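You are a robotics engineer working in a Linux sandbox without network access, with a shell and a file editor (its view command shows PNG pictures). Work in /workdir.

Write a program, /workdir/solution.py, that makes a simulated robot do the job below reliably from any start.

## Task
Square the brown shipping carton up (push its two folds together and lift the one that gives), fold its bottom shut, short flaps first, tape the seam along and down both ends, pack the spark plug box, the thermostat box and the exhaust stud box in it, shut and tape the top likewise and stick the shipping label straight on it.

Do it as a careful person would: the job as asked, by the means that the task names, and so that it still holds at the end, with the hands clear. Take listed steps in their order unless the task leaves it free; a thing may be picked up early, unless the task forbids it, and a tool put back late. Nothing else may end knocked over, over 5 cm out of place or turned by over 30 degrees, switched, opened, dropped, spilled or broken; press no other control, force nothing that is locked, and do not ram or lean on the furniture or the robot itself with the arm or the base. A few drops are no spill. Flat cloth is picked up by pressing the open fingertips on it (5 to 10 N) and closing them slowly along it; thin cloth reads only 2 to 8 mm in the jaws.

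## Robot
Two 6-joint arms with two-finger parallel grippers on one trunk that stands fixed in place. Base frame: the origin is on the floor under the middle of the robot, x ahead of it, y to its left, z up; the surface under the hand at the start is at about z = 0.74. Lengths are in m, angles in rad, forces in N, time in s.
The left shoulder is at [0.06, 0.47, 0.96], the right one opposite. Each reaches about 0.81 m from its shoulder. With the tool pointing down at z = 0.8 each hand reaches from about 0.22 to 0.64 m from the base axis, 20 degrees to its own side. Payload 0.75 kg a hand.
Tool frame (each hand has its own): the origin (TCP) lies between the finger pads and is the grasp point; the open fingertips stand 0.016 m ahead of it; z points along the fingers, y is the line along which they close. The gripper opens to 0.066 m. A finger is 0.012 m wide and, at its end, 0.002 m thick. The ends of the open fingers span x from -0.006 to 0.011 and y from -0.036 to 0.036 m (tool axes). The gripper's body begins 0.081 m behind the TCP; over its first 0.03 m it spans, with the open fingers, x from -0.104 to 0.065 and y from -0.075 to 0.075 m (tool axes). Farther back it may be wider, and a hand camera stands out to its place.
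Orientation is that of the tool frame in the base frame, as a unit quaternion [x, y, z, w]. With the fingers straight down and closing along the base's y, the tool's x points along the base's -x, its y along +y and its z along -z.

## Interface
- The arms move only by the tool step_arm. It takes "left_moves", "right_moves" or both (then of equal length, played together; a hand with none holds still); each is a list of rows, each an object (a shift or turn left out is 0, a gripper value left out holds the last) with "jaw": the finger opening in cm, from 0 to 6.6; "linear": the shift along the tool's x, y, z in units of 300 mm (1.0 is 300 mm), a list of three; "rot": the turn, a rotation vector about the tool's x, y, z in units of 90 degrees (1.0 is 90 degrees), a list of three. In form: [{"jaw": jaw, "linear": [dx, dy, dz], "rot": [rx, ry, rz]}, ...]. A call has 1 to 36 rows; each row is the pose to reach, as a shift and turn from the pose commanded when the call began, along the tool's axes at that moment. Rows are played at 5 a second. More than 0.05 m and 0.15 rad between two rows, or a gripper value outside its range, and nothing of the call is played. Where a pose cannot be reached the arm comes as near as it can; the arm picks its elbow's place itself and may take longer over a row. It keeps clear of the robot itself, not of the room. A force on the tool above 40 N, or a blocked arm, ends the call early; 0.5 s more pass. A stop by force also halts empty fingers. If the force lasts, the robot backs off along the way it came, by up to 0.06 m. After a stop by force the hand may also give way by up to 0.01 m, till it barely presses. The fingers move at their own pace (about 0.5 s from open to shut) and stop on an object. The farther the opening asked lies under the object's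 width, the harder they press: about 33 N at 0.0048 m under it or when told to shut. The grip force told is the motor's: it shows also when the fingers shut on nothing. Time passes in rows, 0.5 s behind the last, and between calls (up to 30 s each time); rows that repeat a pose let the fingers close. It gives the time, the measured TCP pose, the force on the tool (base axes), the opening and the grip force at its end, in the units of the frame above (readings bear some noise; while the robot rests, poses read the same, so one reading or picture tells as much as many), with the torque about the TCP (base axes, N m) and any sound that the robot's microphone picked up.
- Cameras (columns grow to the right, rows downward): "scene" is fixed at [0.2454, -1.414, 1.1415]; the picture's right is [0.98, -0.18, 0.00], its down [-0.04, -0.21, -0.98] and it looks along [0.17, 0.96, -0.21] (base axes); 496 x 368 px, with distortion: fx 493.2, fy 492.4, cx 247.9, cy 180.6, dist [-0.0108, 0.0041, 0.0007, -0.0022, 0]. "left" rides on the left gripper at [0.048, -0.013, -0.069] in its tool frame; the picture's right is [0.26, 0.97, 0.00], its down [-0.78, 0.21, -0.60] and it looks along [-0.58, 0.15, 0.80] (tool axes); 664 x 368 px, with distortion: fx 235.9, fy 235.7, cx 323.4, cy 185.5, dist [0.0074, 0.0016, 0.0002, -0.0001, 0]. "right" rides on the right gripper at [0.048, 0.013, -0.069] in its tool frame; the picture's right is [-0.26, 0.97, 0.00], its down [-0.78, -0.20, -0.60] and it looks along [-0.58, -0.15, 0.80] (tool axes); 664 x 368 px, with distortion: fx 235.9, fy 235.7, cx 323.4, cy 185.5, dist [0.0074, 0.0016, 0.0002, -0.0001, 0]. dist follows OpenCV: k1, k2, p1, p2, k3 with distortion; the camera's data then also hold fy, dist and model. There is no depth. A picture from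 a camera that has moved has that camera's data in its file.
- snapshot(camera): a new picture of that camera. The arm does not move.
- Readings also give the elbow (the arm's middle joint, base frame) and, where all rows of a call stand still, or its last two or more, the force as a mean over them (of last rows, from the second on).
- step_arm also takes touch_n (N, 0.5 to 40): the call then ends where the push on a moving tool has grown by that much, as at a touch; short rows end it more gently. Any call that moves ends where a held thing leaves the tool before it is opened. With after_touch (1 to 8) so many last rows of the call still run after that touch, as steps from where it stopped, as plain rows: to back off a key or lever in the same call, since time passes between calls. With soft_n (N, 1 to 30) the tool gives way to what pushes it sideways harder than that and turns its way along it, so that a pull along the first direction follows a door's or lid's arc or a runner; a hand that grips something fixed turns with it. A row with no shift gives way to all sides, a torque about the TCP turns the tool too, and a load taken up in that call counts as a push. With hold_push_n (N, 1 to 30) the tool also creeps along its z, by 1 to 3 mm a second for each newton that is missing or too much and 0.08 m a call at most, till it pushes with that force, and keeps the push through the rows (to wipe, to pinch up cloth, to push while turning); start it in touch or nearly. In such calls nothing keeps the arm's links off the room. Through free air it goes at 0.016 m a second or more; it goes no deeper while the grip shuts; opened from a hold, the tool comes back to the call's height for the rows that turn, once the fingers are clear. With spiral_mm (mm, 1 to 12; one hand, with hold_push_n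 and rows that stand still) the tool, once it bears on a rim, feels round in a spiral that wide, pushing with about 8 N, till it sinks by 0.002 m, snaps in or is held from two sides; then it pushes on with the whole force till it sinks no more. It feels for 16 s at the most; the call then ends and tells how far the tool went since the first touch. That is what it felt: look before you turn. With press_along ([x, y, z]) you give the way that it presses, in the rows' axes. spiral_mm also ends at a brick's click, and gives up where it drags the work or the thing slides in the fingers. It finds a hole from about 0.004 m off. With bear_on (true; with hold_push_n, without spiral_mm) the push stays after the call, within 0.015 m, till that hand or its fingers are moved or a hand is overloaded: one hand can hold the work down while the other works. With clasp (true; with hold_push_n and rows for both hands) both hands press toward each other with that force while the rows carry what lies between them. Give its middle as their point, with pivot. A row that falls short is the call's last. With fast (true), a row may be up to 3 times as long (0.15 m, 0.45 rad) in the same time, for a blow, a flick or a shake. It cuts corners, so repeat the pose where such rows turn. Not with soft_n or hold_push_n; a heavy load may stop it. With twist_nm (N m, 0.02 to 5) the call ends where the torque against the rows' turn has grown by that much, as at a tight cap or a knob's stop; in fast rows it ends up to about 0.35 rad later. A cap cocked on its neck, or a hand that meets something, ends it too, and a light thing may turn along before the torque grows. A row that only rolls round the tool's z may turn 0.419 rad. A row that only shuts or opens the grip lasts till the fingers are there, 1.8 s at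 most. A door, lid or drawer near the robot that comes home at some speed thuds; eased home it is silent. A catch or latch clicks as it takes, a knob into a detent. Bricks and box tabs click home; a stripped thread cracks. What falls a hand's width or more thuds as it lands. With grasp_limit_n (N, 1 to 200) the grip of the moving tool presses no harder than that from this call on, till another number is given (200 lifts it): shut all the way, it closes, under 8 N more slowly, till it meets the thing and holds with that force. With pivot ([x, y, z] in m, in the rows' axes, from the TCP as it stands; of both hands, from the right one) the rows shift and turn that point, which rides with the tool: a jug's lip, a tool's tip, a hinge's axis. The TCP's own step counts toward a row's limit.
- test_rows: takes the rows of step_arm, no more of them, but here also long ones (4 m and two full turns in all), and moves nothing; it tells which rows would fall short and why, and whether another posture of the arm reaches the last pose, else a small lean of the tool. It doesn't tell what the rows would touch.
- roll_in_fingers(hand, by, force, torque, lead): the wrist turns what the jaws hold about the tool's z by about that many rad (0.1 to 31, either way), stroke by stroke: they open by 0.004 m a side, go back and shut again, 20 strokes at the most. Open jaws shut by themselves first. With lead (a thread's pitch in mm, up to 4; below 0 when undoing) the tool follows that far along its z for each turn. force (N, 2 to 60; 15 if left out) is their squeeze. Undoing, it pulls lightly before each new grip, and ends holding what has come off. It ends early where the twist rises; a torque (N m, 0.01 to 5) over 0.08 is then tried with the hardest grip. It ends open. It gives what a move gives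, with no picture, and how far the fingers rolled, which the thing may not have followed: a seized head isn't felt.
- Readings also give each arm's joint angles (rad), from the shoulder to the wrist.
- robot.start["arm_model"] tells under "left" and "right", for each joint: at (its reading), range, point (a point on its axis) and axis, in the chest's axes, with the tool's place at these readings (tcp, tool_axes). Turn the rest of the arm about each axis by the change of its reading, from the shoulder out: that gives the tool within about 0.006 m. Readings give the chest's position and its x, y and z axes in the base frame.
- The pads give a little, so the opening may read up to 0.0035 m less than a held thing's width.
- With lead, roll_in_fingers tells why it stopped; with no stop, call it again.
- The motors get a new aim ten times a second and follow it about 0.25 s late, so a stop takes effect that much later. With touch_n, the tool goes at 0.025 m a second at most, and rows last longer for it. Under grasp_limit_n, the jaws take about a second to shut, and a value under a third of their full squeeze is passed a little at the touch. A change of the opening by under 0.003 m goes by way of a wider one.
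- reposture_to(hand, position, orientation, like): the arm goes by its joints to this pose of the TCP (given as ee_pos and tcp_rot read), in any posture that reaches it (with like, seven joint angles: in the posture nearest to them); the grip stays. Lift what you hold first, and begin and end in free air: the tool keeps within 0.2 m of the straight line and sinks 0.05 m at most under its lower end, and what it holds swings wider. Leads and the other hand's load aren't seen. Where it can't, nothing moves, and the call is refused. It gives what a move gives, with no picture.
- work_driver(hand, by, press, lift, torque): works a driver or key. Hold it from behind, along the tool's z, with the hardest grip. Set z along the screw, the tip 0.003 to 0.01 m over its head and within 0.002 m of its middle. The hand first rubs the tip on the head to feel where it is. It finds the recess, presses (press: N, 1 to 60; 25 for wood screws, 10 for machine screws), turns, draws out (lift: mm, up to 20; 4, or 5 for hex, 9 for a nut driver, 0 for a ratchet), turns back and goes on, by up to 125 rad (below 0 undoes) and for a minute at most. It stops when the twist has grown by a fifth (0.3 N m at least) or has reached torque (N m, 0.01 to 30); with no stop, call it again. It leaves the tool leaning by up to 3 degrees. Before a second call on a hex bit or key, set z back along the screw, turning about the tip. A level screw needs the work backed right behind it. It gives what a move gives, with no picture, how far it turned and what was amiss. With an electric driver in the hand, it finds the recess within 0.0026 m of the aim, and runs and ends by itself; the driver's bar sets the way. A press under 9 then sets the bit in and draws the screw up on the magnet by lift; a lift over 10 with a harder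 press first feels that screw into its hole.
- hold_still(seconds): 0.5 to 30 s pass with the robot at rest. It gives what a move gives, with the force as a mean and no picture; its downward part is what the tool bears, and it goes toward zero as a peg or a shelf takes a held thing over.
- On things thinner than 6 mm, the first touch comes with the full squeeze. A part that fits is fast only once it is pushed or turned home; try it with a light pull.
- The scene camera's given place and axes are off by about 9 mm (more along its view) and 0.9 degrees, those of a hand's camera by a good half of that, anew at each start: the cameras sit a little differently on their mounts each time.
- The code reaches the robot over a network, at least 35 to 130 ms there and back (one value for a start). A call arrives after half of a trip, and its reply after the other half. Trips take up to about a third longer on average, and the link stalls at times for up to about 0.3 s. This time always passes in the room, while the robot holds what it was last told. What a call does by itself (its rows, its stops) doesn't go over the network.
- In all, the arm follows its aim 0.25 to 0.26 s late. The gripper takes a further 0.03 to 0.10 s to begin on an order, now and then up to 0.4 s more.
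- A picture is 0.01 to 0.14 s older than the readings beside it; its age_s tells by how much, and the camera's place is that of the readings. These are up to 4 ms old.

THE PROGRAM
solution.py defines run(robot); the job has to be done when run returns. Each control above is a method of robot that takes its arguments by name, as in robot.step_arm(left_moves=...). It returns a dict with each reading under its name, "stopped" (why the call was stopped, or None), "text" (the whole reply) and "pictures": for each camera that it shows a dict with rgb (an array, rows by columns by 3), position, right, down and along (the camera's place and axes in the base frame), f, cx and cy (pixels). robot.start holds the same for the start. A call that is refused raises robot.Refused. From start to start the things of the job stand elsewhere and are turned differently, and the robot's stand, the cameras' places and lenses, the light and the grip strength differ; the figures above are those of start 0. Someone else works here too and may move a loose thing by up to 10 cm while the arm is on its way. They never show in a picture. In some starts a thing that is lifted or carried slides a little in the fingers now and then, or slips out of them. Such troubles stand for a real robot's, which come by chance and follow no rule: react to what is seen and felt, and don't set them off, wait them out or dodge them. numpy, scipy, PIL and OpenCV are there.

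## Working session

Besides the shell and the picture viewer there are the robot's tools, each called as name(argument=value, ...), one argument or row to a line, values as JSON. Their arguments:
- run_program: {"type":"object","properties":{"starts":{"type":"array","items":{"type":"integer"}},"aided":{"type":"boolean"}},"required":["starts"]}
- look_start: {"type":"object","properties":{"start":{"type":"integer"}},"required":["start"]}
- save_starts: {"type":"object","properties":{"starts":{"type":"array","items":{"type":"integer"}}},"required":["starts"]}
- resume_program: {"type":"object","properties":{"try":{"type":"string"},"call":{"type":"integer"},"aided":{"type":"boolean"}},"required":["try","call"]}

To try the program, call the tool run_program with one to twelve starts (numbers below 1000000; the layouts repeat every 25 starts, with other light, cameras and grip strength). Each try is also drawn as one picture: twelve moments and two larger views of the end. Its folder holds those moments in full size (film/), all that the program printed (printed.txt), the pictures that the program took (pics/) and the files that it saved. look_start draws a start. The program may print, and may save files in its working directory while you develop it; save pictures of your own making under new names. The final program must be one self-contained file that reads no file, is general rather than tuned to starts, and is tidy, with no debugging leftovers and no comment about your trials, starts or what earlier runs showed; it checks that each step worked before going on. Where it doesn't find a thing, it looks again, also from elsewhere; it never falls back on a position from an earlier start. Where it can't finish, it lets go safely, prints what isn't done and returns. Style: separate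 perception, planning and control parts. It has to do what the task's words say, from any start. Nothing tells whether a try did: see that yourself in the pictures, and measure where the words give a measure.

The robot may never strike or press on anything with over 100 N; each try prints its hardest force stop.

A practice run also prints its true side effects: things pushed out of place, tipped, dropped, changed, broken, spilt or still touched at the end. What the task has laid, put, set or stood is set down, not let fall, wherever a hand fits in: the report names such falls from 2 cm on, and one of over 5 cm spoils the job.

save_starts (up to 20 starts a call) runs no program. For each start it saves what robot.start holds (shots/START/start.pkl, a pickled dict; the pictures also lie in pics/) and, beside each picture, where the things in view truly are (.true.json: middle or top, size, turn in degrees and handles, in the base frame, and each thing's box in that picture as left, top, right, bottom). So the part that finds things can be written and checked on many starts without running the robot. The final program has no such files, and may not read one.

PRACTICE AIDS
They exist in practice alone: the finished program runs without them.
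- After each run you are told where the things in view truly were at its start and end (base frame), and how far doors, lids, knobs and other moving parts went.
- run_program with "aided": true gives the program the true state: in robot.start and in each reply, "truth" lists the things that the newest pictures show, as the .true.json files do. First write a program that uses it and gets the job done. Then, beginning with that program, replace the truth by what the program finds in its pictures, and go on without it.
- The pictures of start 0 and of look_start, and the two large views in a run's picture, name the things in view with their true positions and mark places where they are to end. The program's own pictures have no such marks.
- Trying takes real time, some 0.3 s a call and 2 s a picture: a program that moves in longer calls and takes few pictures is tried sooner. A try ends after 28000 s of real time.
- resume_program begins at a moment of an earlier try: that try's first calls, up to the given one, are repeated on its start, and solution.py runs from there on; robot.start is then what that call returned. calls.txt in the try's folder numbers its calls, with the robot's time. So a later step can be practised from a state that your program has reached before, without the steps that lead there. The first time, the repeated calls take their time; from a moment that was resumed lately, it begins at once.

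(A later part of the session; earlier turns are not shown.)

View /workdir/v/a.png

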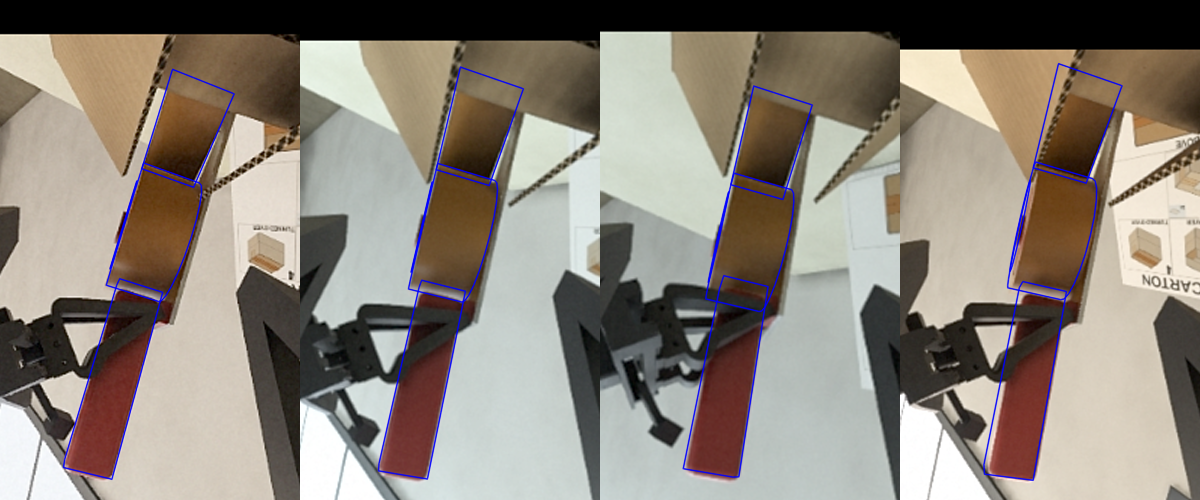

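```bash
cd /workdir; ls; wc -l src/*; ls runs | tail -20; cat mk.sh; cat dev/harness.py
```

```text
__pycache__
dev
mk.sh
mont.py
pics
runs
shots
show.py
solution.py
src
start0
tab.py
v
worlds
zoom.py
zs.sh
   146 src/a_head.py
   114 src/a_shape.py
    86 src/b_kin.py
   218 src/c_view.py
   151 src/d_calib.py
   281 src/e_things.py
    27 src/f_world.py
    54 src/h_plan.py
   117 src/i_route.py
    66 src/j_grasp.py
   307 src/k_moves.py
   205 src/l_layout.py
   288 src/m_ctrl.py
   147 src/n_look.py
   367 src/p_job.py
  2574 total
043_start8
043_start9
044_start10
045_start22
046_start12
046_start13
046_start14
046_start15
046_start16
046_start17
046_start18
046_start19
046_start20
046_start21
046_start22
046_start23
047_start13
047_start15
047_start19
047_start2
#!/bin/bash
# usage: mk.sh LAST [rundir:checkpoint ...]
cd /workdir; cat src/*.py dev/harness.py dev/truth.py dev/exp.py > solution.py
echo "LAST=$1;RESUME=[]" >> solution.py; shift
for a in "$@"; do d=${a%:*}; k=${a#*:}; l=$(grep "CHECKPOINT $k " runs/$d/out.txt); echo "$d $l"; echo "RESUME.append(('$d',$k,${l##* }))" >> solution.py; done
python3 -m py_compile solution.py; date +%T

# ---- development harness ----
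import pickle, os, builtins, traceback, sys, time, types
np.set_printoptions(precision=4, suppress=True, linewidth=220)
_out = open('out.txt', 'a')
class Spy:
    def __init__(s, robot):
        s._r = robot; s.start = robot.start; s.Refused = robot.Refused; s.n = 0; s.log = []; s.last = robot.start; s.T = {}; s.t = robot.start.get('time_s', 0)
        s.upd(robot.start)
    def upd(s, r):
        for x in r.get('truth', []): s.T[x['name'].replace('brown shipping ', '').replace('carton ', '')] = dict(x, n=s.n)
    def __getattr__(s, name):
        def call(**k):
            r = getattr(s._r, name)(**k); s.n += 1; s.upd(r)
            if 'time_s' in r: s.last = r; s.t = r['time_s']
            for key, v in r.items():
                if (key not in s.start or key == 'heard') and key not in ('taken', 'stops so far', 'truth') and 'allow a turn' not in key and 'mean' not in key: note('!!', key, str(v)[:110]) if str(v).replace('rip','').strip(', ') else 0
            e = dict(n=s.n, kind=name, r=r, state={k: v for k, v in s.last.items() if k not in ('truth', 'pictures', 'text')}, args=k)
            if JOB: e['aim'] = {a.name: a.joints for a in JOB.arms}; e['errors'] = {a.name: a.chain.errors.copy() for a in JOB.arms}; e['white'] = {a.name: a.chain.white for a in JOB.arms}
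            s.log.append(e)
            return r
        return call
JOB = SPY = None
import re
def note(*a): builtins.print('[%d %.0fs]' % (SPY.n, SPY.t), re.sub(r'(?<=\S) +', ' ', re.sub(r'array|np.float64|\.(?=[ \],])|(?<=\[) +', '', ' '.join(map(str, a)))), file=_out, flush=True)
def where(): return '<'.join('%s:%d'%(f.name,f.lineno) for f in traceback.extract_tb(sys.exc_info()[2])[:0:-1])
def scene(): JOB.pilot.play(); SPY.snapshot(camera='scene')
def _mm(v): return ','.join('%d'%round(x*1e3) for x in v)
def _dg(v): return ','.join('%d'%round(x/DEG) for x in np.ravel(v))
def _fresh(k): return k in SPY.T and SPY.T[k]['n']==SPY.n
def _perr(P,Q,per=2*np.pi): return 'None' if P is None else _mm((P.p-Q.p)[:2])+',%.1f'%(wrap(P.yaw-Q.yaw,per)/DEG)
def _pl(P): return '(%s %s)'%(_mm(P.p),_dg(P.yaw))
def _tgun(): g=SPY.T['red tape gun'];return on_table(*g['centre'][:2],g['yaw']*DEG,.029)@Pose((.1425,-.053,0))
def _hgun(P):
    g=SPY.T['red tape gun'];c,h=np.array(g['centre']),np.array(g['handles'][0]);a=P.R@unit((.0934,.017,0));b=unit(c-h)
    RR=rot(np.cross(a,b))@P.R;return Pose((c+h)/2-RR@vec(-.1425-.0467,.053-.0085,0),RR)
def _TK():
    K=upright(true_carton());K.old='' if any(v['n']==SPY.n and 'now' in v for v in SPY.T.values()) else 'OLD';return K
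def _ks(K): return '%s%s t%s sk%s fl %s'%(K.old,_pl(K.pose),_dg(np.arccos(np.clip(K.pose.R[2,2],-1,1))),_dg(K.skew),_dg(K.flaps[0]))
def probe(kind,*a):
    try: _probe(kind,*a)
    except Exception as e: note(kind,'probe?',repr(e)[:60])
def _probe(kind,*a):
    J=JOB;W=J.world;T=SPY.T
    if kind=='survey':
        t=T['label feeder'];K=_TK()
        note('survey flat',_pl(K.pose),_perr(W.carton.pose,K.pose),'gun',_perr(W.gun,_tgun()),'feeder',_perr(W.feeder,on_table(*t['centre'][:2],(t['yaw']+90)*DEG)),*[_perr(W.goods[n].pose,true_box(n).pose,np.pi) for n in GOODS],'st',*map(_pl,(J.squaring_station,J.folding_station,J.taping_station)))
    elif kind=='flat': K=_TK();note('flat',_ks(K),'err',_perr(W.carton.pose,K.pose))
    elif kind=='carton': K=_TK();C=W.carton;note('carton',_ks(K),'err',_perr(C.pose,K.pose),'sk',_dg(C.skew-K.skew),'fl',_dg(C.flaps[0]-K.flaps[0]))
    elif kind in GOODS:
        b=a[0] if a else W.goods[kind];t=true_box(kind);note(kind[:5],'' if _fresh(kind) else 'OLD',_pl(t.pose),'tilt',T[kind]['tilt'],'err',_perr(b and b.pose,t.pose,np.pi),*(['in',_mm(_TK().pose.local(t.pose.p))] if a[1:] else []))
    elif kind=='gun': note('gun err',_perr(W.gun,_tgun()))
    elif kind=='held gun': G=_hgun(a[1]);note('held gun','' if _fresh('red tape gun') else 'OLD','true',_mm(a[1].local(G.p)),'seen',a[0] and _mm(a[1].local(a[0].p)))
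    elif kind=='roller':
        p=a[0];K=_TK();P=J.right.pose@p.grip.inverse();G=_hgun(P);S=K.top
        note('roll',_mm(np.array(a[1])/1e3),K.old,'K',_mm(p.top.local(S.p)),'' if _fresh('red tape gun') else 'OLD','true',_mm(S.local(G.p)),'read',_mm(p.top.local(P.p)),'lean',_dg(np.arcsin((G.R[:,0]@S.R)[:2])),'F',_mm(J.right.force@S.R/1e3),'fl',_dg(K.flaps[0,::2]))
    elif kind=='label':
        t=T['shipping label'];P=Pose(t['centre'],rot_z((t['yaw']+90)*DEG));note('label',_pl(P),'tilt',t['tilt'],'err',_perr(a[0],P,np.pi),*(['on carton',_mm(_TK().top.local(P.p)),_dg(wrap(P.yaw-_TK().pose.yaw,np.pi))] if a[1:] else []))
    elif kind=='state': note(*a,_ks(_TK()),*['%s lag %s F %s'%(x.name[0],_mm(x.lag),_mm(x.force/1e3)) for x in J.arms])
    else: note(kind,*a)
class _P(pickle.Pickler):
    def persistent_id(s, o):
        if o is SPY: return 'spy'
        if isinstance(o, (type, types.FunctionType)) and globals().get(o.__name__) is o and o.__module__ == Pose.__module__: return 'g:' + o.__name__
class _U(pickle.Unpickler):
    def persistent_load(s, i): return SPY if i == 'spy' else globals()[i[2:]]
def checkpoint(name):
    JOB.pilot.play()
    if SPY.log and SPY.log[-1]['kind'] == 'snapshot': SPY.hold_still(seconds=0.5)
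    with open('ck_%s.pkl' % name, 'wb') as f: _P(f).dump((JOB, SPY.n, SPY.T))
    note('CHECKPOINT', name, SPY.t)
def run(robot):
    global JOB, SPY
    SPY = Spy(robot); first = 0
    if robot.start.get('time_s', 1) > 0:
        d, first = min(((abs(t - robot.start['time_s']), d, k) for d, k, t in RESUME))[1:]
        JOB, SPY.n, SPY.T = _U(open('/workdir/runs/%s/ck_%s.pkl' % (d, first), 'rb')).load(); first += 1
    else: JOB = Job(SPY)
    try:
        for k, (what, step) in list(enumerate(JOB.steps()))[first:LAST + 1]:
            t = time.process_time(); JOB.insist(step)
            note('DONE', what, 'cpu', round(time.process_time() - t)); checkpoint(k)
        builtins.print('ok', LAST)
    except Exception:
        note('Traceback', where(), repr(sys.exc_info()[1])); builtins.print(k, repr(sys.exc_info()[1])[:90])
        for c in ('scene', 'left', 'right'): SPY.snapshot(camera=c)
    finally:
        pickle.dump(SPY.log, open('log.pkl', 'wb'))
```

```bash
cd /workdir; cat src/p_job.py
```

```text
# =============================================================================
# The job
# =============================================================================

class Job:
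    """The steps of the job. Each looks before it acts and checks its result, so that it can be tried again."""

    def __init__(self, robot):
        self.world = World()
        self.pilot = Pilot(robot, self.world)
        self.lookout = Lookout(self.pilot, self.world)
        self.left, self.right = self.arms = self.pilot.arms
        self.squaring_station = self.folding_station = self.taping_station = self.gun_home = None
        self.manoeuvres, self.packed = [], []
        self.squeeze = 0.022

    def steps(self):
        closing = [("fold the short flaps", self.fold_short_flaps), ("fold the long flaps", self.fold_long_flaps),
                   ("tape the seam", self.tape_seam)]
        return [("look over the table", self.lay_out), ("square the carton up", self.square_up),
                ("stand the carton up", self.stand_up), *((f"{what} of the bottom", step) for what, step in closing),
                ("turn the carton over", self.turn_over), ("spread the top flaps", self.splay),
                *((f"pack the {name}", partial(self.pack, name)) for name in PACKING),
                *((f"{what} of the top", step) for what, step in closing), ("stick the label on", self.stick_label)]

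    def insist(self, step, tries=4):
        for left in reversed(range(tries)):
            try:
                return step()
            except Failure as trouble:
                note("TROUBLE", trouble, where())
                self.withdraw()
                if not left:
                    raise

    def withdraw(self):
        """Draw the hands away from whatever they were doing."""
        self.pilot.halt()
        self.lookout.in_doubt = True
        for arm in self.arms:
            with suppress(Failure):
                self.pilot.retreat([arm], 0.04, 0.03)

    # ---- making room

    def lay_out(self):
        self.lookout.survey()
        world, arms = self.world, self.arms
        self.gun_home = world.gun
        self.taping_station, taping = plan_taping_station(arms, world.table, world.furniture)
        self.folding_station, folding = plan_folding_station(arms, world.table, world.fixtures, self.taping_station)
        self.squaring_station, squaring = plan_squaring_station(arms, world.table, world.fixtures, self.folding_station)
        self.manoeuvres = taping + folding + squaring
        probe("survey")

    def clear_table(self, manoeuvres):
        """Put aside the boxes that are in the way of these manoeuvres."""
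        for _ in range(8):
            plan = plan_clearing(self.arms, self.world, manoeuvres, self.folding_station)
            if not plan:
                return
            name, grasp, place = plan
            grasp = grasp.adapted(self.lookout.goods(name))
            if grasp:
                self.take(name, grasp)
                self.set_down(grasp.arm, place.pose @ grasp.hold, HOVER, JAW_OPEN)
                self.world.goods[name] = place
                self.world.carried = None
                probe(name)
        raise Failure("the boxes do not stay out of the way")

    def take(self, name, grasp):
        pilot, arm = self.pilot, grasp.arm
        pilot.begin({arm: [grasp.pose + HOVER * EZ, grasp.pose]}, jaws={arm: JAW_OPEN}, within=0.003)
        seen = find_goods(name, [pilot.look(arm)], self.world.table)
        probe(name, seen)
        if seen and not grasp.adapted(seen):
            self.world.goods[name] = seen
            raise Failure(f"the {name} has been moved")
        pilot.travel({arm: grasp.pose}, SLOW, within=0.002)
        pilot.seize(arm, name, grasp.box.size[0], 0.007, JAW_OPEN)
        self.world.carried = name
        pilot.move({arm: grasp.pose + HOVER * EZ})
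        arm.load = Block(grasp.hold.inverse(), grasp.box.size + 0.01).spheres

    def set_down(self, arm, pose, height, jaw):
        self.pilot.go({arm: [pose + height * EZ, pose]}, within=0.003)
        self.pilot.travel({arm: pose + 0.045 * EZ}, BRISK, within=0.002)
        self.pilot.move({arm: pose}, SLOW)
        self.pilot.grip(arm, jaw)
        self.pilot.move({arm: [pose @ Pose(-0.025 * EZ), pose + height * EZ]})

    # ---- erecting the carton

    def place_flat_carton(self):
        """Slide the flat carton to where both hands can work on it; gives its pose."""
        world, pilot, flat = self.world, self.pilot, self.lookout.calibration.carton
        for _ in range(7):
            self.clear_table(self.manoeuvres + list(slidings(self.arms, world, flat, self.squaring_station)))
            flat = self.lookout.flat_carton(flat)
            shift, turn = flat.gap(self.squaring_station)
            if shift < 0.02 and turn < 5 * DEG:
                return flat
            plan = plan_sliding(self.arms, world, flat, self.squaring_station)
            pilot.begin(plan.ways, jaws=plan.jaws)
            self.lookout.confirm_carton(plan.ways)
            if isinstance(plan, Shifting):
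                self.bear(plan, 0.008, [(1, SLOW)], rises=(0.002, 0.004))
                pilot.retreat(self.arms, 0.0, 0.05)
            else:
                arm, way = plan.arm, plan.ways[plan.arm]
                rise = (pilot.touch_table({arm: way[1]})[0] + 0.003) * EZ
                pilot.queue({arm: way[1] + rise}, SLOW)
                pilot.queue({arm: plan.push(0) + rise}, SLOW)
                pilot.move({arm: lambda share: plan.push(share) + rise}, SLOW)
                pilot.move({arm: [plan.push(1, 0.015) + rise, way[-1]]})
            flat = plan.goal
        raise Failure("the flat carton does not slide into place")

    def square_up(self):
        pilot, (left, right) = self.pilot, self.arms
        flat = self.place_flat_carton()
        plan = Squaring(self.arms, flat)
        pilot.begin(plan.ways, jaws=plan.jaws)
        self.lookout.confirm_carton([left])
        left_height, right_height = pilot.touch_table({left: plan.stop(0.011, 0), right: plan.push(0.014, 0)})
        pilot.queue({left: plan.stop(0.001, left_height)}, CREEP)
        pilot.move({left: plan.stop(0.001, left_height - 0.002)}, CREEP)
        pilot.travel({right: plan.push(0.008, right_height + 0.008)}, CREEP, within=0.001)
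        pilot.move({right: plan.push(-0.011, right_height + 0.009)}, CREEP)
        met = flat.local(right.pose(plan.LIFTING_TIP))[0] - FLAT_HALF
        probe("state", "met", round(met, 4), round(left_height, 4), round(right_height, 4))
        felt = Squaring(self.arms, flat @ Pose((met, 0, right_height)))
        self.squeeze += 0.003
        pilot.move({right: felt.push(-self.squeeze, 0.019)}, CREEP / 2)
        probe("state", "squeezed")
        for start, end in pairwise(vec(6, 20, 45, 75, 94) * DEG):
            pilot.move({left: plan.stop(0.001, left_height + 0.002 * min(1.5, end) - 0.001, end),
                        right: span(partial(felt.lift, squeeze=self.squeeze), start, end)}, SLOW)
            probe("state", "lift")
        pilot.queue({right: span(lambda lean: felt.lift(94 * DEG, lean=lean), 0, 31 * DEG)}, SLOW)
        pilot.move({right: felt.bend(0)}, CREEP)
        pilot.queue({left: plan.ways[left][-1]})
        for stage in range(5):
            pilot.move({right: span(felt.bend, stage, stage + 1)}, SLOW)
            probe("state", "bend")
        pilot.retreat([right], 0.0, 0.06)
        if self.lookout.carton(Squaring.result(flat)).skew < 50 * DEG:
            raise Failure("the carton has not stayed open")

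    def stand_up(self):
        pilot, carton = self.pilot, self.lookout.known_carton()
        plan = plan_standing(self.arms, self.world.fixtures, carton, self.folding_station)
        arm, way = plan.arm, plan.ways[plan.arm]
        pilot.begin(plan.ways, jaws=plan.jaws)
        self.lookout.confirm_carton([arm])
        pilot.travel({arm: way[1]}, SLOW, within=0.002)
        pilot.queue({arm: plan.hold(0)}, SLOW, jaws={arm: 0.012})
        pilot.seize(arm, "flap", BOARD, 0.0025, plan.jaws[arm])
        probe("state", "pinched", arm.name, arm.opening)
        try:
            pilot.move({arm: plan.hold})
            pilot.move({arm: plan.hold(1) - 0.013 * EZ}, CREEP)
            probe("state", "stood")
        finally:
            pilot.grip(arm, 0.04)
        pilot.move({arm: way[-1]})
        if not self.lookout.carton(plan.carton_at(1).resting()).upright:
            raise Failure("the carton does not stand")

    # ---- moving it between the hands

    def bear(self, plan, squeeze, legs, rises=()):
        """Clasp the carton, take it through the plan's stages, each leg at its speed, and let go.
        Fingertips that start on the table first rise off it, where they would jam."""
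        gap, start = self.pilot.clasp(plan, squeeze), 0
        rises = {arm: (rise - min(0, arm.lag[2])) * EZ for arm, rise in zip(self.arms, rises)}

        def pose(arm, stage):
            return plan.clasp(arm, stage, gap) + rises.get(arm, 0)
        probe("state", "clasped", round(gap, 4))
        self.pilot.queue({arm: pose(arm, 0) for arm in rises}, CREEP)
        for end, speed in legs:
            self.pilot.move({arm: span(partial(pose, arm), start, end) for arm in self.arms}, speed)
            probe("state", "borne")
            start = end
        self.pilot.move({arm: plan.ways[arm][-1] + rises.get(arm, 0) for arm in self.arms}, SLOW)

    def bring_to(self, station, within=0.02, work=None):
        """Carry the upright carton to a station, unless it is there or the work can be done where it is; gives the carton."""
        for _ in range(3):
            carton = self.lookout.known_carton()
            shift, turn = station_of(carton).gap(station)
            if max(shift, 0.2 * turn) < within or work and work(self.arms, carton).merit(self.world.things) > 0.3:
                return carton
            plan = carrying(self.arms, carton, station)
            self.pilot.begin(plan.ways, jaws=plan.jaws)
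            self.lookout.confirm_carton([self.left])
            self.bear(plan, 0.01, [(1, SLOW)])
            self.lookout.carton(plan.cartons[-1].resting())
        raise Failure("the carton does not follow the hands")

    def turn_over(self):
        plan = turning_over(self.arms, self.bring_to(self.taping_station, 0.03), self.folding_station)
        self.pilot.begin(plan.ways, jaws=plan.jaws)
        self.lookout.confirm_carton([self.left])
        self.bear(plan, 0.016, [(1, SLOW), (5, BRISK), (6, CREEP)])
        if self.lookout.carton(plan.cartons[-1].turned_over().resting()).flaps[1].min() < 75 * DEG:
            raise Failure("the carton has not turned over")

    # ---- flaps

    def swing_flaps(self, plan, start, end, rounds=0):
        paths = {arm: span(partial(plan.push, arm), start, end) for arm in self.arms}
        self.pilot.press(paths, rounds) if rounds else self.pilot.move(paths, SLOW)
        probe("state", "swing", round(end / DEG))

    def reach_flaps(self, plan):
        self.pilot.begin(plan.ways, jaws=plan.jaws)
        self.lookout.confirm_carton([self.left])
        self.pilot.travel({arm: way[1] for arm, way in plan.ways.items()}, BRISK, within=0.002)

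    def fold_short_flaps(self):
        carton = self.bring_to(self.folding_station, 0.03, ShortFolding)
        plan = ShortFolding(self.arms, carton)
        self.reach_flaps(plan)
        self.pilot.queue({arm: plan.push(arm, 0) for arm in self.arms}, SLOW)
        self.swing_flaps(plan, 0, np.pi / 2, 2)
        self.swing_flaps(plan, np.pi / 2, plan.OVERBEND, 2)
        self.swing_flaps(plan, plan.OVERBEND, 70 * DEG)
        self.pilot.retreat(self.arms, 0.06, 0.0)
        self.lookout.carton(Carton(carton.pose, np.pi / 2, carton.flaps).folded(np.pi / 2, carton.flaps[0, 0]))

    def fold_long_flaps(self):
        carton = self.bring_to(self.folding_station, 0.03)
        plan = LongFolding(self.arms, carton)
        self.reach_flaps(plan)
        for start, end in pairwise((plan.start, 0, 100 * DEG, 40 * DEG)):
            self.swing_flaps(plan, start, end)
        self.pilot.retreat(self.arms, 0.0, 0.04)
        if self.lookout.carton(carton.folded(np.pi / 2, 40 * DEG)).flaps[0].min() < 25 * DEG:
            raise Failure("a long flap has sprung open")

    def splay(self):
        carton = self.bring_to(self.folding_station)
        plan = Splaying(self.arms, carton)
        self.reach_flaps(plan)
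        self.pilot.queue({arm: plan.push(arm, 0) for arm in self.arms}, SLOW)
        self.swing_flaps(plan, 0, plan.OVERBEND, 1)
        self.swing_flaps(plan, plan.OVERBEND, -30 * DEG)
        self.pilot.retreat(self.arms, 0.0, 0.05)
        if self.lookout.carton(carton.folded(0, plan.REST)).flaps[0, ::2].max() > -35 * DEG:
            raise Failure("a long flap has not stayed out")

    # ---- packing

    def pack(self, name):
        world = self.world
        box = self.lookout.goods(name)
        plan = plan_packing(self.arms[:1], box, name, world.carton, world.obstacles(box))
        if not plan:
            self.clear_table(self.manoeuvres)
            raise Failure(f"the {name} could not be packed from where it was")
        grasp, pose = plan
        self.take(name, grasp)
        self.set_down(grasp.arm, pose, 0.16, box.size[0] + 0.008)
        del world.goods[name]
        world.carried = None
        seen = find_goods(name, [self.pilot.look(grasp.arm)], world.table, 2 * BOARD)
        probe(name, seen, "packed")

    # ---- taping

    def tape_seam(self):
        plan = Taping(self.arms, self.bring_to(self.taping_station, 0.015))
        self.take_gun(plan)
        try:
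            self.lay_tape(plan)
        finally:
            self.return_gun()
        cover, tails = self.lookout.tape()
        note("TAPE", cover, tails)

    def take_gun(self, plan):
        pilot, arm = self.pilot, self.right
        pose = self.lookout.gun() @ Taping.GRIP
        pilot.go({arm: [pose @ Pose(-0.06 * EZ), pose]}, jaws={arm: 0.044}, bend=plan.postures[arm][1])
        pilot.look(arm)
        pilot.travel({arm: pose}, SLOW, within=0.001)
        pilot.seize(arm, "tape gun's handle", 0.022, 0.004, 0.044)
        pilot.move({arm: pose + 0.06 * EZ}, SLOW)
        arm.load, self.gun_home, self.world.gun = GUN.at(Taping.GRIP.inverse()), self.world.gun, None

    def return_gun(self):
        pilot, arm, pose = self.pilot, self.right, self.gun_home @ Taping.GRIP
        pilot.begin({arm: [pose + 0.07 * EZ, pose]}, BRISK, bend=arm.bend)
        pilot.move({arm: pose + 0.04 * EZ}, SLOW)
        with suppress(Blocked):
            pilot.move({arm: pose + 0.001 * EZ}, CREEP / 2, touch_n=15)
        probe("state", "gun down", (arm.pose.p - pose.p).round(3))
        pilot.grip(arm, 0.044)
        self.world.gun = self.gun_home
        pilot.move({arm: arm.aim @ Pose(-0.05 * EZ)}, SLOW)

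    def lay_tape(self, plan):
        pilot, (left, right) = self.pilot, self.arms
        pilot.go({right: plan.ways[right]}, BRISK, within=0.002)
        plan = Taping(self.arms, self.world.carton, self.lookout.gun_in_hand(plan))
        pilot.go({left: plan.ways[left]}, within=0.002)
        pilot.move({left: plan.hold_flaps(0)}, SLOW)
        pilot.grip(left, 0.04)
        pilot.press({left: span(plan.hold_flaps, 0, -0.003)}, 3)
        self.world.carton = self.world.carton.folded(np.pi / 2, np.pi / 2)
        pilot.travel({right: plan.roller(*plan.START)}, SLOW, within=0.002)
        pilot.heard = ""
        self.roll(plan, plan.UP_AND_OVER)
        pilot.retreat([left], 0.03, 0.02)
        pilot.go(plan.steadying.ways, jaws=plan.steadying.jaws, within=0.002)
        pilot.press({left: span(plan.steady, 0.02, 0)}, 3)
        self.roll(plan, plan.ALONG, SLOW)
        height = self.roll(plan, plan.OVER_THE_EDGE)
        x, z, lean = plan.OVER_THE_EDGE[-1]
        while height > 3 - plan.TAIL and z > -plan.TAIL:
            z -= min(12, height + plan.TAIL)
            height = self.roll(plan, [(x, z, lean)])
        self.roll(plan, plan.CUT + plan.AWAY[:1])
        pilot.move({right: plan.roller(*plan.AWAY[1])})
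        pilot.retreat([left], 0.0, 0.03)

    def roll(self, plan, stations, speed=CREEP):
        """Take the roller through stations, steering it back onto the seam; gives its height over the top in mm."""
        for station in stations:
            aside = 0.8 * np.clip(self.right.lag @ plan.top.R[:, 1], -0.012, 0.012)
            self.pilot.move({self.right: plan.roller(*station) + aside * plan.top.R[:, 1]}, speed)
            probe("roller", plan, station)
        return 1000 * plan.top.local((self.right.pose @ plan.grip.inverse()).p)[2]

    # ---- the label

    def stick_label(self):
        pilot, world = self.pilot, self.world
        peeling, plan = plan_labelling(self.arms, world, self.lookout.label_on_feeder())
        holder, wiper, way = peeling.arm, plan.wiper, peeling.ways[peeling.arm]
        pilot.begin(peeling.ways, jaws=peeling.jaws, within=0.002)
        pilot.look(holder)
        pilot.travel({holder: way[1]}, SLOW, within=0.001)
        pilot.grip(holder, 0.0)
        pilot.move({holder: way[2:]}, CREEP)
        pilot.look(holder)
        holder.load = Block(peeling.hold.inverse() @ Pose(-0.02 * EZ), LABEL.size + 0.04 * EZ).spheres
        pilot.go(plan.ways, BRISK, jaws=plan.jaws, within=0.001)
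        pilot.look(holder)
        pilot.look(wiper)
        pilot.move({holder: [plan.lay(-0.022, 0.045), plan.lay(-0.031, 0.025), plan.lay(-0.035, 0.008)]}, CREEP)
        pilot.travel({wiper: plan.wipe(0.035, 0.015)}, within=0.002)
        pilot.move({wiper: plan.wipe(0.035, -0.003)}, CREEP)
        pilot.move({wiper: plan.wipe(0.01, -0.003)}, CREEP)
        holder.load = Spheres()
        pilot.move({holder: plan.lay(-0.035, 0.012)}, CREEP, jaws={holder: 0.008})
        pilot.queue({holder: plan.lay(-0.07, 0.016)}, CREEP)
        pilot.move({holder: plan.ways[holder][-1]})
        pilot.move({wiper: plan.wipe(-0.044, -0.003)}, CREEP)
        pilot.move({wiper: [plan.wipe(-0.044, 0.02), plan.wipe(0.11, 0.08)]})
        probe("label", find_label(self.lookout.watch(plan.spot.p, [wiper], 0.22, dip=85 * DEG), plan.spot), plan.spot)
        pilot.begin({})
```

```bash
cd /workdir; cat src/a_head.py src/a_shape.py src/f_world.py src/h_plan.py
```

```text
"""Erect, tape, pack, close and label a shipping carton with two arms.

Parts: geometry and kinematics, perception, planning, control, and the job's steps.
Lengths are in metres and angles in radians, in the robot's base frame.
"""
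import re
from contextlib import suppress
from functools import cached_property, lru_cache, partial
from itertools import islice, pairwise, product

import cv2
import numpy as np
from scipy.ndimage import binary_fill_holes, map_coordinates
from scipy.optimize import least_squares
from scipy.sparse.csgraph import dijkstra
from scipy.spatial.transform import Rotation

# =============================================================================
# Geometry
# =============================================================================

DEG = np.pi / 180
EX, EY, EZ = np.eye(3)
TABLE = 0.74

# The carton: inside length and width, board, the creases' distance from its middle, flaps.
LENGTH, WIDTH, BOARD = 0.22, 0.15, 0.0035
LONG_CREASE, SHORT_CREASE, FLAP, SLOT = 0.0507, 0.0468, 0.0763, 0.003


def vec(*values):
    return np.array(values, float)


def unit(v):
    v = np.asarray(v, float)
    return v / np.linalg.norm(v)


def wrap(angle, period=2 * np.pi):
    return (angle + period / 2) % period - period / 2


def rot_x(a):
    c, s = np.cos(a), np.sin(a)
    return np.array([[1, 0, 0], [0, c, -s], [0, s, c]])


def rot_y(a):
    c, s = np.cos(a), np.sin(a)
    return np.array([[c, 0, s], [0, 1, 0], [-s, 0, c]])


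def rot_z(a):
    c, s = np.cos(a), np.sin(a)
    return np.array([[c, -s, 0], [s, c, 0], [0, 0, 1]])


def rot(vector):
    return cv2.Rodrigues(np.array(vector, float))[0]


def rot_vector(matrix):
    return Rotation.from_matrix(matrix).as_rotvec()


def axes(z, x=None, y=None):
    """The frame with this z whose x (or y) is nearest to the one given."""
    z = unit(z)
    y = unit(np.cross(z, np.cross(y, z) if x is None else x))
    return np.column_stack([np.cross(y, z), y, z])


def heading(v):
    return np.arctan2(v[1], v[0])


def direction(azimuth, dip=0.0):
    return vec(np.cos(azimuth) * np.cos(dip), np.sin(azimuth) * np.cos(dip), -np.sin(dip))


class Pose:
    """A rigid placement; calling it maps local points to the outer frame."""

    def __init__(self, p=(0, 0, 0), R=None):
        self.p = np.array(p, float)
        self.R = np.eye(3) if R is None else R

    def __call__(self, points):
        return np.asarray(points, float) @ self.R.T + self.p

    def __matmul__(self, other):
        return Pose(self(other.p), self.R @ other.R)

    def __add__(self, shift):
        return Pose(self.p + shift, self.R)

    def __sub__(self, shift):
        return Pose(self.p - shift, self.R)

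    def inverse(self):
        return Pose(-self.p @ self.R, self.R.T)

    def local(self, points):
        return (np.asarray(points, float) - self.p) @ self.R

    def toward(self, other, share):
        turn = rot_vector(self.R.T @ other.R)
        return Pose(self.p + share * (other.p - self.p), self.R @ rot(share * turn))

    def gap(self, other):
        cosine = (np.trace(self.R.T @ other.R) - 1) / 2
        return np.linalg.norm(other.p - self.p), np.arccos(np.clip(cosine, -1, 1))

    @property
    def yaw(self):
        return heading(self.R[:, 0])


def on_table(x, y, yaw, height=0.0):
    return Pose((x, y, TABLE + height), rot_z(yaw))


def stride(a, b):
    shift, turn = a.gap(b)
    return max(shift, turn * TURN_RADIUS)


def polyline(poses):
    marks = np.cumsum([0] + [stride(a, b) + 1e-9 for a, b in zip(poses, poses[1:])])

    def path(share):
        at = np.interp(share * marks[-1], marks, np.arange(len(poses)))
        k = min(int(at), len(poses) - 2)
        return poses[k].toward(poses[k + 1], at - k)
    return path


def span(function, start, end):
    """The path along which a function's argument goes from start to end."""
    return lambda share: function(start + share * (end - start))


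class Failure(Exception):
    """A step of the job could not be done."""


CUBE = np.mgrid[0:2, 0:2, 0:2].reshape(3, -1).T - 0.5
CUBE_EDGES = np.array([p for p in product((-3, -1, 1, 3), repeat=3) if np.abs(p).sum() > 6]) / 6


class Block:
    """A cuboid: the pose of its middle and its size."""

    def __init__(self, pose, size):
        self.pose, self.size = pose, np.array(size, float)

    @property
    def corners(self):
        return self.pose(CUBE * self.size)

    @property
    def edges(self):
        return self.pose(CUBE_EDGES * self.size)

    def at(self, pose):
        return Block(pose @ self.pose, self.size)

    @property
    def spheres(self):
        """Spheres that roughly fill it."""
        radius = np.clip(self.size.min() / 2, 0.002, 0.01)
        steps = [np.linspace(-1, 1, int(np.ceil(side / 0.035)) + (side > 0.01)) * max(0, side / 2 - radius) for side in self.size]
        return Spheres([(*point, radius) for point in product(*steps)]).at(self.pose)

    def hides(self, eye, points):
        """Whether it stands between the eye and each of the points."""
        start = self.pose.local(eye)
        run = self.pose.local(points) - start + 1e-12
        near, far = np.sort([(-self.size / 2 - start) / run, (self.size / 2 - start) / run], axis=0)
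        return np.maximum(near.max(-1), 0) < np.minimum(far.min(-1), 0.97)

    def distance(self, points):
        out = np.abs(self.pose.local(points)) - self.size / 2
        return np.linalg.norm(np.maximum(out, 0), axis=-1) + np.minimum(out.max(-1), 0)


class Spheres:
    """Spheres, as rows of x, y, z and radius, that together cover a thing."""

    def __init__(self, *rows):
        self.rows = np.vstack([np.zeros((0, 4)), *rows])
        self.centres, self.radii = self.rows[:, :3], self.rows[:, 3]

    def at(self, pose):
        return Spheres(np.column_stack([pose(self.centres), self.radii]))

    def distance(self, points):
        return (np.linalg.norm(points[..., None, :] - self.centres, axis=-1) - self.radii).min(-1)

    def gaps(self, obstacles):
        return np.array([(obstacle.distance(self.centres) - self.radii).min() for obstacle in obstacles])


def standing(place, size):
    return Block(on_table(*place, size[2] / 2), size)


def cylinder(x, y, radius, *heights):
    return np.array([vec(x, y, z) + radius * direction(a) for z in heights for a in np.arange(0, 360, 15) * DEG])


class Carton:
    """The carton about its middle: x along its length, z along the tube. Its walls 0 to 3 face -y, +x, +y and -x;
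    skew is the angle between the first two, and flaps holds the folding angles at the +z end and at the -z end."""

    def __init__(self, pose, skew=np.pi / 2, flaps=np.zeros((2, 4))):
        self.pose, self.skew, self.flaps = pose, skew, np.array(flaps, float)

    def wall(self, k):
        """The middle of a wall's inner face: x along it, y inward, z along the tube."""
        across = vec(np.cos(self.skew), np.sin(self.skew), 0)
        middle = (-across * WIDTH, EX * LENGTH, across * WIDTH, -EX * LENGTH)[k] / 2
        return self.pose @ Pose(middle, rot_z(k // 2 * np.pi + k % 2 * self.skew))

    def flap(self, k, end=0, angle=None):
        """The middle of a flap's crease: x along it, y out of the flap's inner face, z toward its edge."""
        angle = self.flaps[end, k] if angle is None else angle
        crease = Pose(EZ * (SHORT_CREASE if k % 2 else LONG_CREASE), rot_x(-angle))
        return self.wall(k) @ Pose(R=rot_y(np.pi * end)) @ crease

    def panels(self):
        """The four walls, then the flaps of both ends, as Blocks."""
        spans, heights = (LENGTH, WIDTH) * 2, (2 * LONG_CREASE, 2 * SHORT_CREASE) * 2
        walls = [Block(self.wall(k) @ Pose(-EY * BOARD / 2), (spans[k], BOARD, heights[k])) for k in range(4)]
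        return walls + [Block(self.flap(k, end) @ Pose((0, -BOARD / 2, FLAP / 2)), (spans[k] - 2 * SLOT, BOARD, FLAP))
                        for end in (0, 1) for k in range(4)]

    def moved(self, pose):
        return Carton(pose, self.skew, self.flaps)

    def folded(self, short, long):
        return Carton(self.pose, self.skew, [(long, short) * 2, self.flaps[1]])

    def resting(self, gap=0.0):
        """Lowered or raised until it rests on the table."""
        return self.moved(self.pose + (TABLE + gap - min(panel.corners[:, 2].min() for panel in self.panels())) * EZ)

    def turned_over(self):
        """The same carton, described with its ends swapped."""
        return Carton(self.pose @ Pose(R=rot_x(np.pi)), np.pi - self.skew, self.flaps[::-1, [2, 1, 0, 3]])

    @property
    def upright(self):
        return self.pose.R[2, 2] > 0.9

    @property
    def top(self):
        return self.pose @ Pose((LONG_CREASE + BOARD) * EZ)



class World:
    """What is known of the things on the table. The tape gun is not listed while held, nor a box once packed."""

    def __init__(self):
        self.table = self.leaflet = self.feeder = self.gun = self.carton = self.carried = None
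        self.goods = {}

    @property
    def furniture(self):
        return ROBOT_STAND + [thing for thing in (self.leaflet, self.feeder and FEEDER.at(self.feeder)) if thing]

    @property
    def fixtures(self):
        """The things that are to stay where they are."""
        return self.furniture + ([GUN.at(self.gun)] if self.gun else [])

    @property
    def things(self):
        return self.fixtures + list(self.goods.values())

    def obstacles(self, but=None, carton=None):
        if not self.carton:
            return ROBOT_STAND + UNSEEN
        goods = [box for name, box in self.goods.items() if box is not but and name != self.carried]
        return [TABLE_TOP, LABEL.at(self.feeder), *self.fixtures, *(carton or self.carton).panels(), *goods]

# =============================================================================
# Planning
# =============================================================================

def pointing(azimuth, dip, roll=0.0):
    """Tool axes with z along azimuth and dip; at roll 0 the camera is on the lower or near side."""
    return rot_z(azimuth) @ rot_y(np.pi / 2 + dip) @ rot_z(roll)


def tips_at(point, R):
    """The tool pose that has the middle between the fingertips at a point."""
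    return Pose(point - R @ FINGERTIP, R)


def rest_pose(chain):
    return Pose(chain.shoulder + vec(0.27, -0.04 * chain.side, 0.1), pointing(-0.2 * chain.side, 85 * DEG))


def viewpoint(chain, target, distance, R):
    """The tool pose with these axes from which the camera sees the target just past the fingertips."""
    sight = R @ unit((-0.3, 0.1 * chain.side, 0.95))
    return Pose(target - distance * sight - R @ CAMERA_MOUNT[chain.name].p, R)


def plan_view(arm, target, distance, obstacles, azimuth=None, dip=68 * DEG):
    """A tool pose with room to spare that sees the target from about this far, by default from the arm's own side."""
    azimuth = heading(target - arm.chain.shoulder) if azimuth is None else azimuth
    changes = product((0, 0.25, -0.25, 0.5, -0.5, 0.9, -0.9), (0, 0.17, -0.17, 0.35, -0.35), (0, 0.6, -0.6), (0, 0.04, -0.04, 0.09))
    for turn, tilt, roll, back in sorted(changes, key=lambda change: np.abs(change) @ (1, 1.3, 1.5, 7)):
        pose = viewpoint(arm.chain, target, distance + back, pointing(azimuth + turn, dip + tilt, roll))
        if room(arm, [pose], obstacles, least_ease=2 * DEG) > 0.04:
            return pose
    raise Failure(f"the {arm.name} hand cannot look at {np.round(target, 2)}")


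def calibration_poses(chain, target, count):
    """Reachable views of the target whose joint angles differ as much as they can, in a short order."""
    toward = heading(target - chain.shoulder)
    options = []
    for turn in (-0.6, -0.3, 0, 0.3, 0.6):
        for dip in vec(55, 70, 85, 100, 115) * DEG:
            for roll in (-2.4, -1.6, -0.8, 0, 0.8, 1.6, 2.4):
                for distance in (0.27, 0.37):
                    pose = viewpoint(chain, target, distance, pointing(toward + turn, dip, roll))
                    q = chain.solve(pose)
                    steep = (pose @ chain.mount()).p[2] - target[2] > 0.7 * distance
                    if (q is not None and steep and 0.4 < q[4] < 1.9 and abs(q[3]) < 1.2 and q[2] > 0.6
                            and pose.p[2] > TABLE + 0.17 and 0.25 < pose.p[0] < 0.5):
                        options.append((q * vec(2, 2, 2, 1.5, 1.5, 0.6), pose))
    chosen = options[:1]
    while options and len(chosen) < count:
        chosen.append(max(options, key=lambda o: min(np.linalg.norm(o[0] - c[0]) for c in chosen)))
    return [pose for _, pose in sorted(chosen, key=lambda o: o[0][5])]
```

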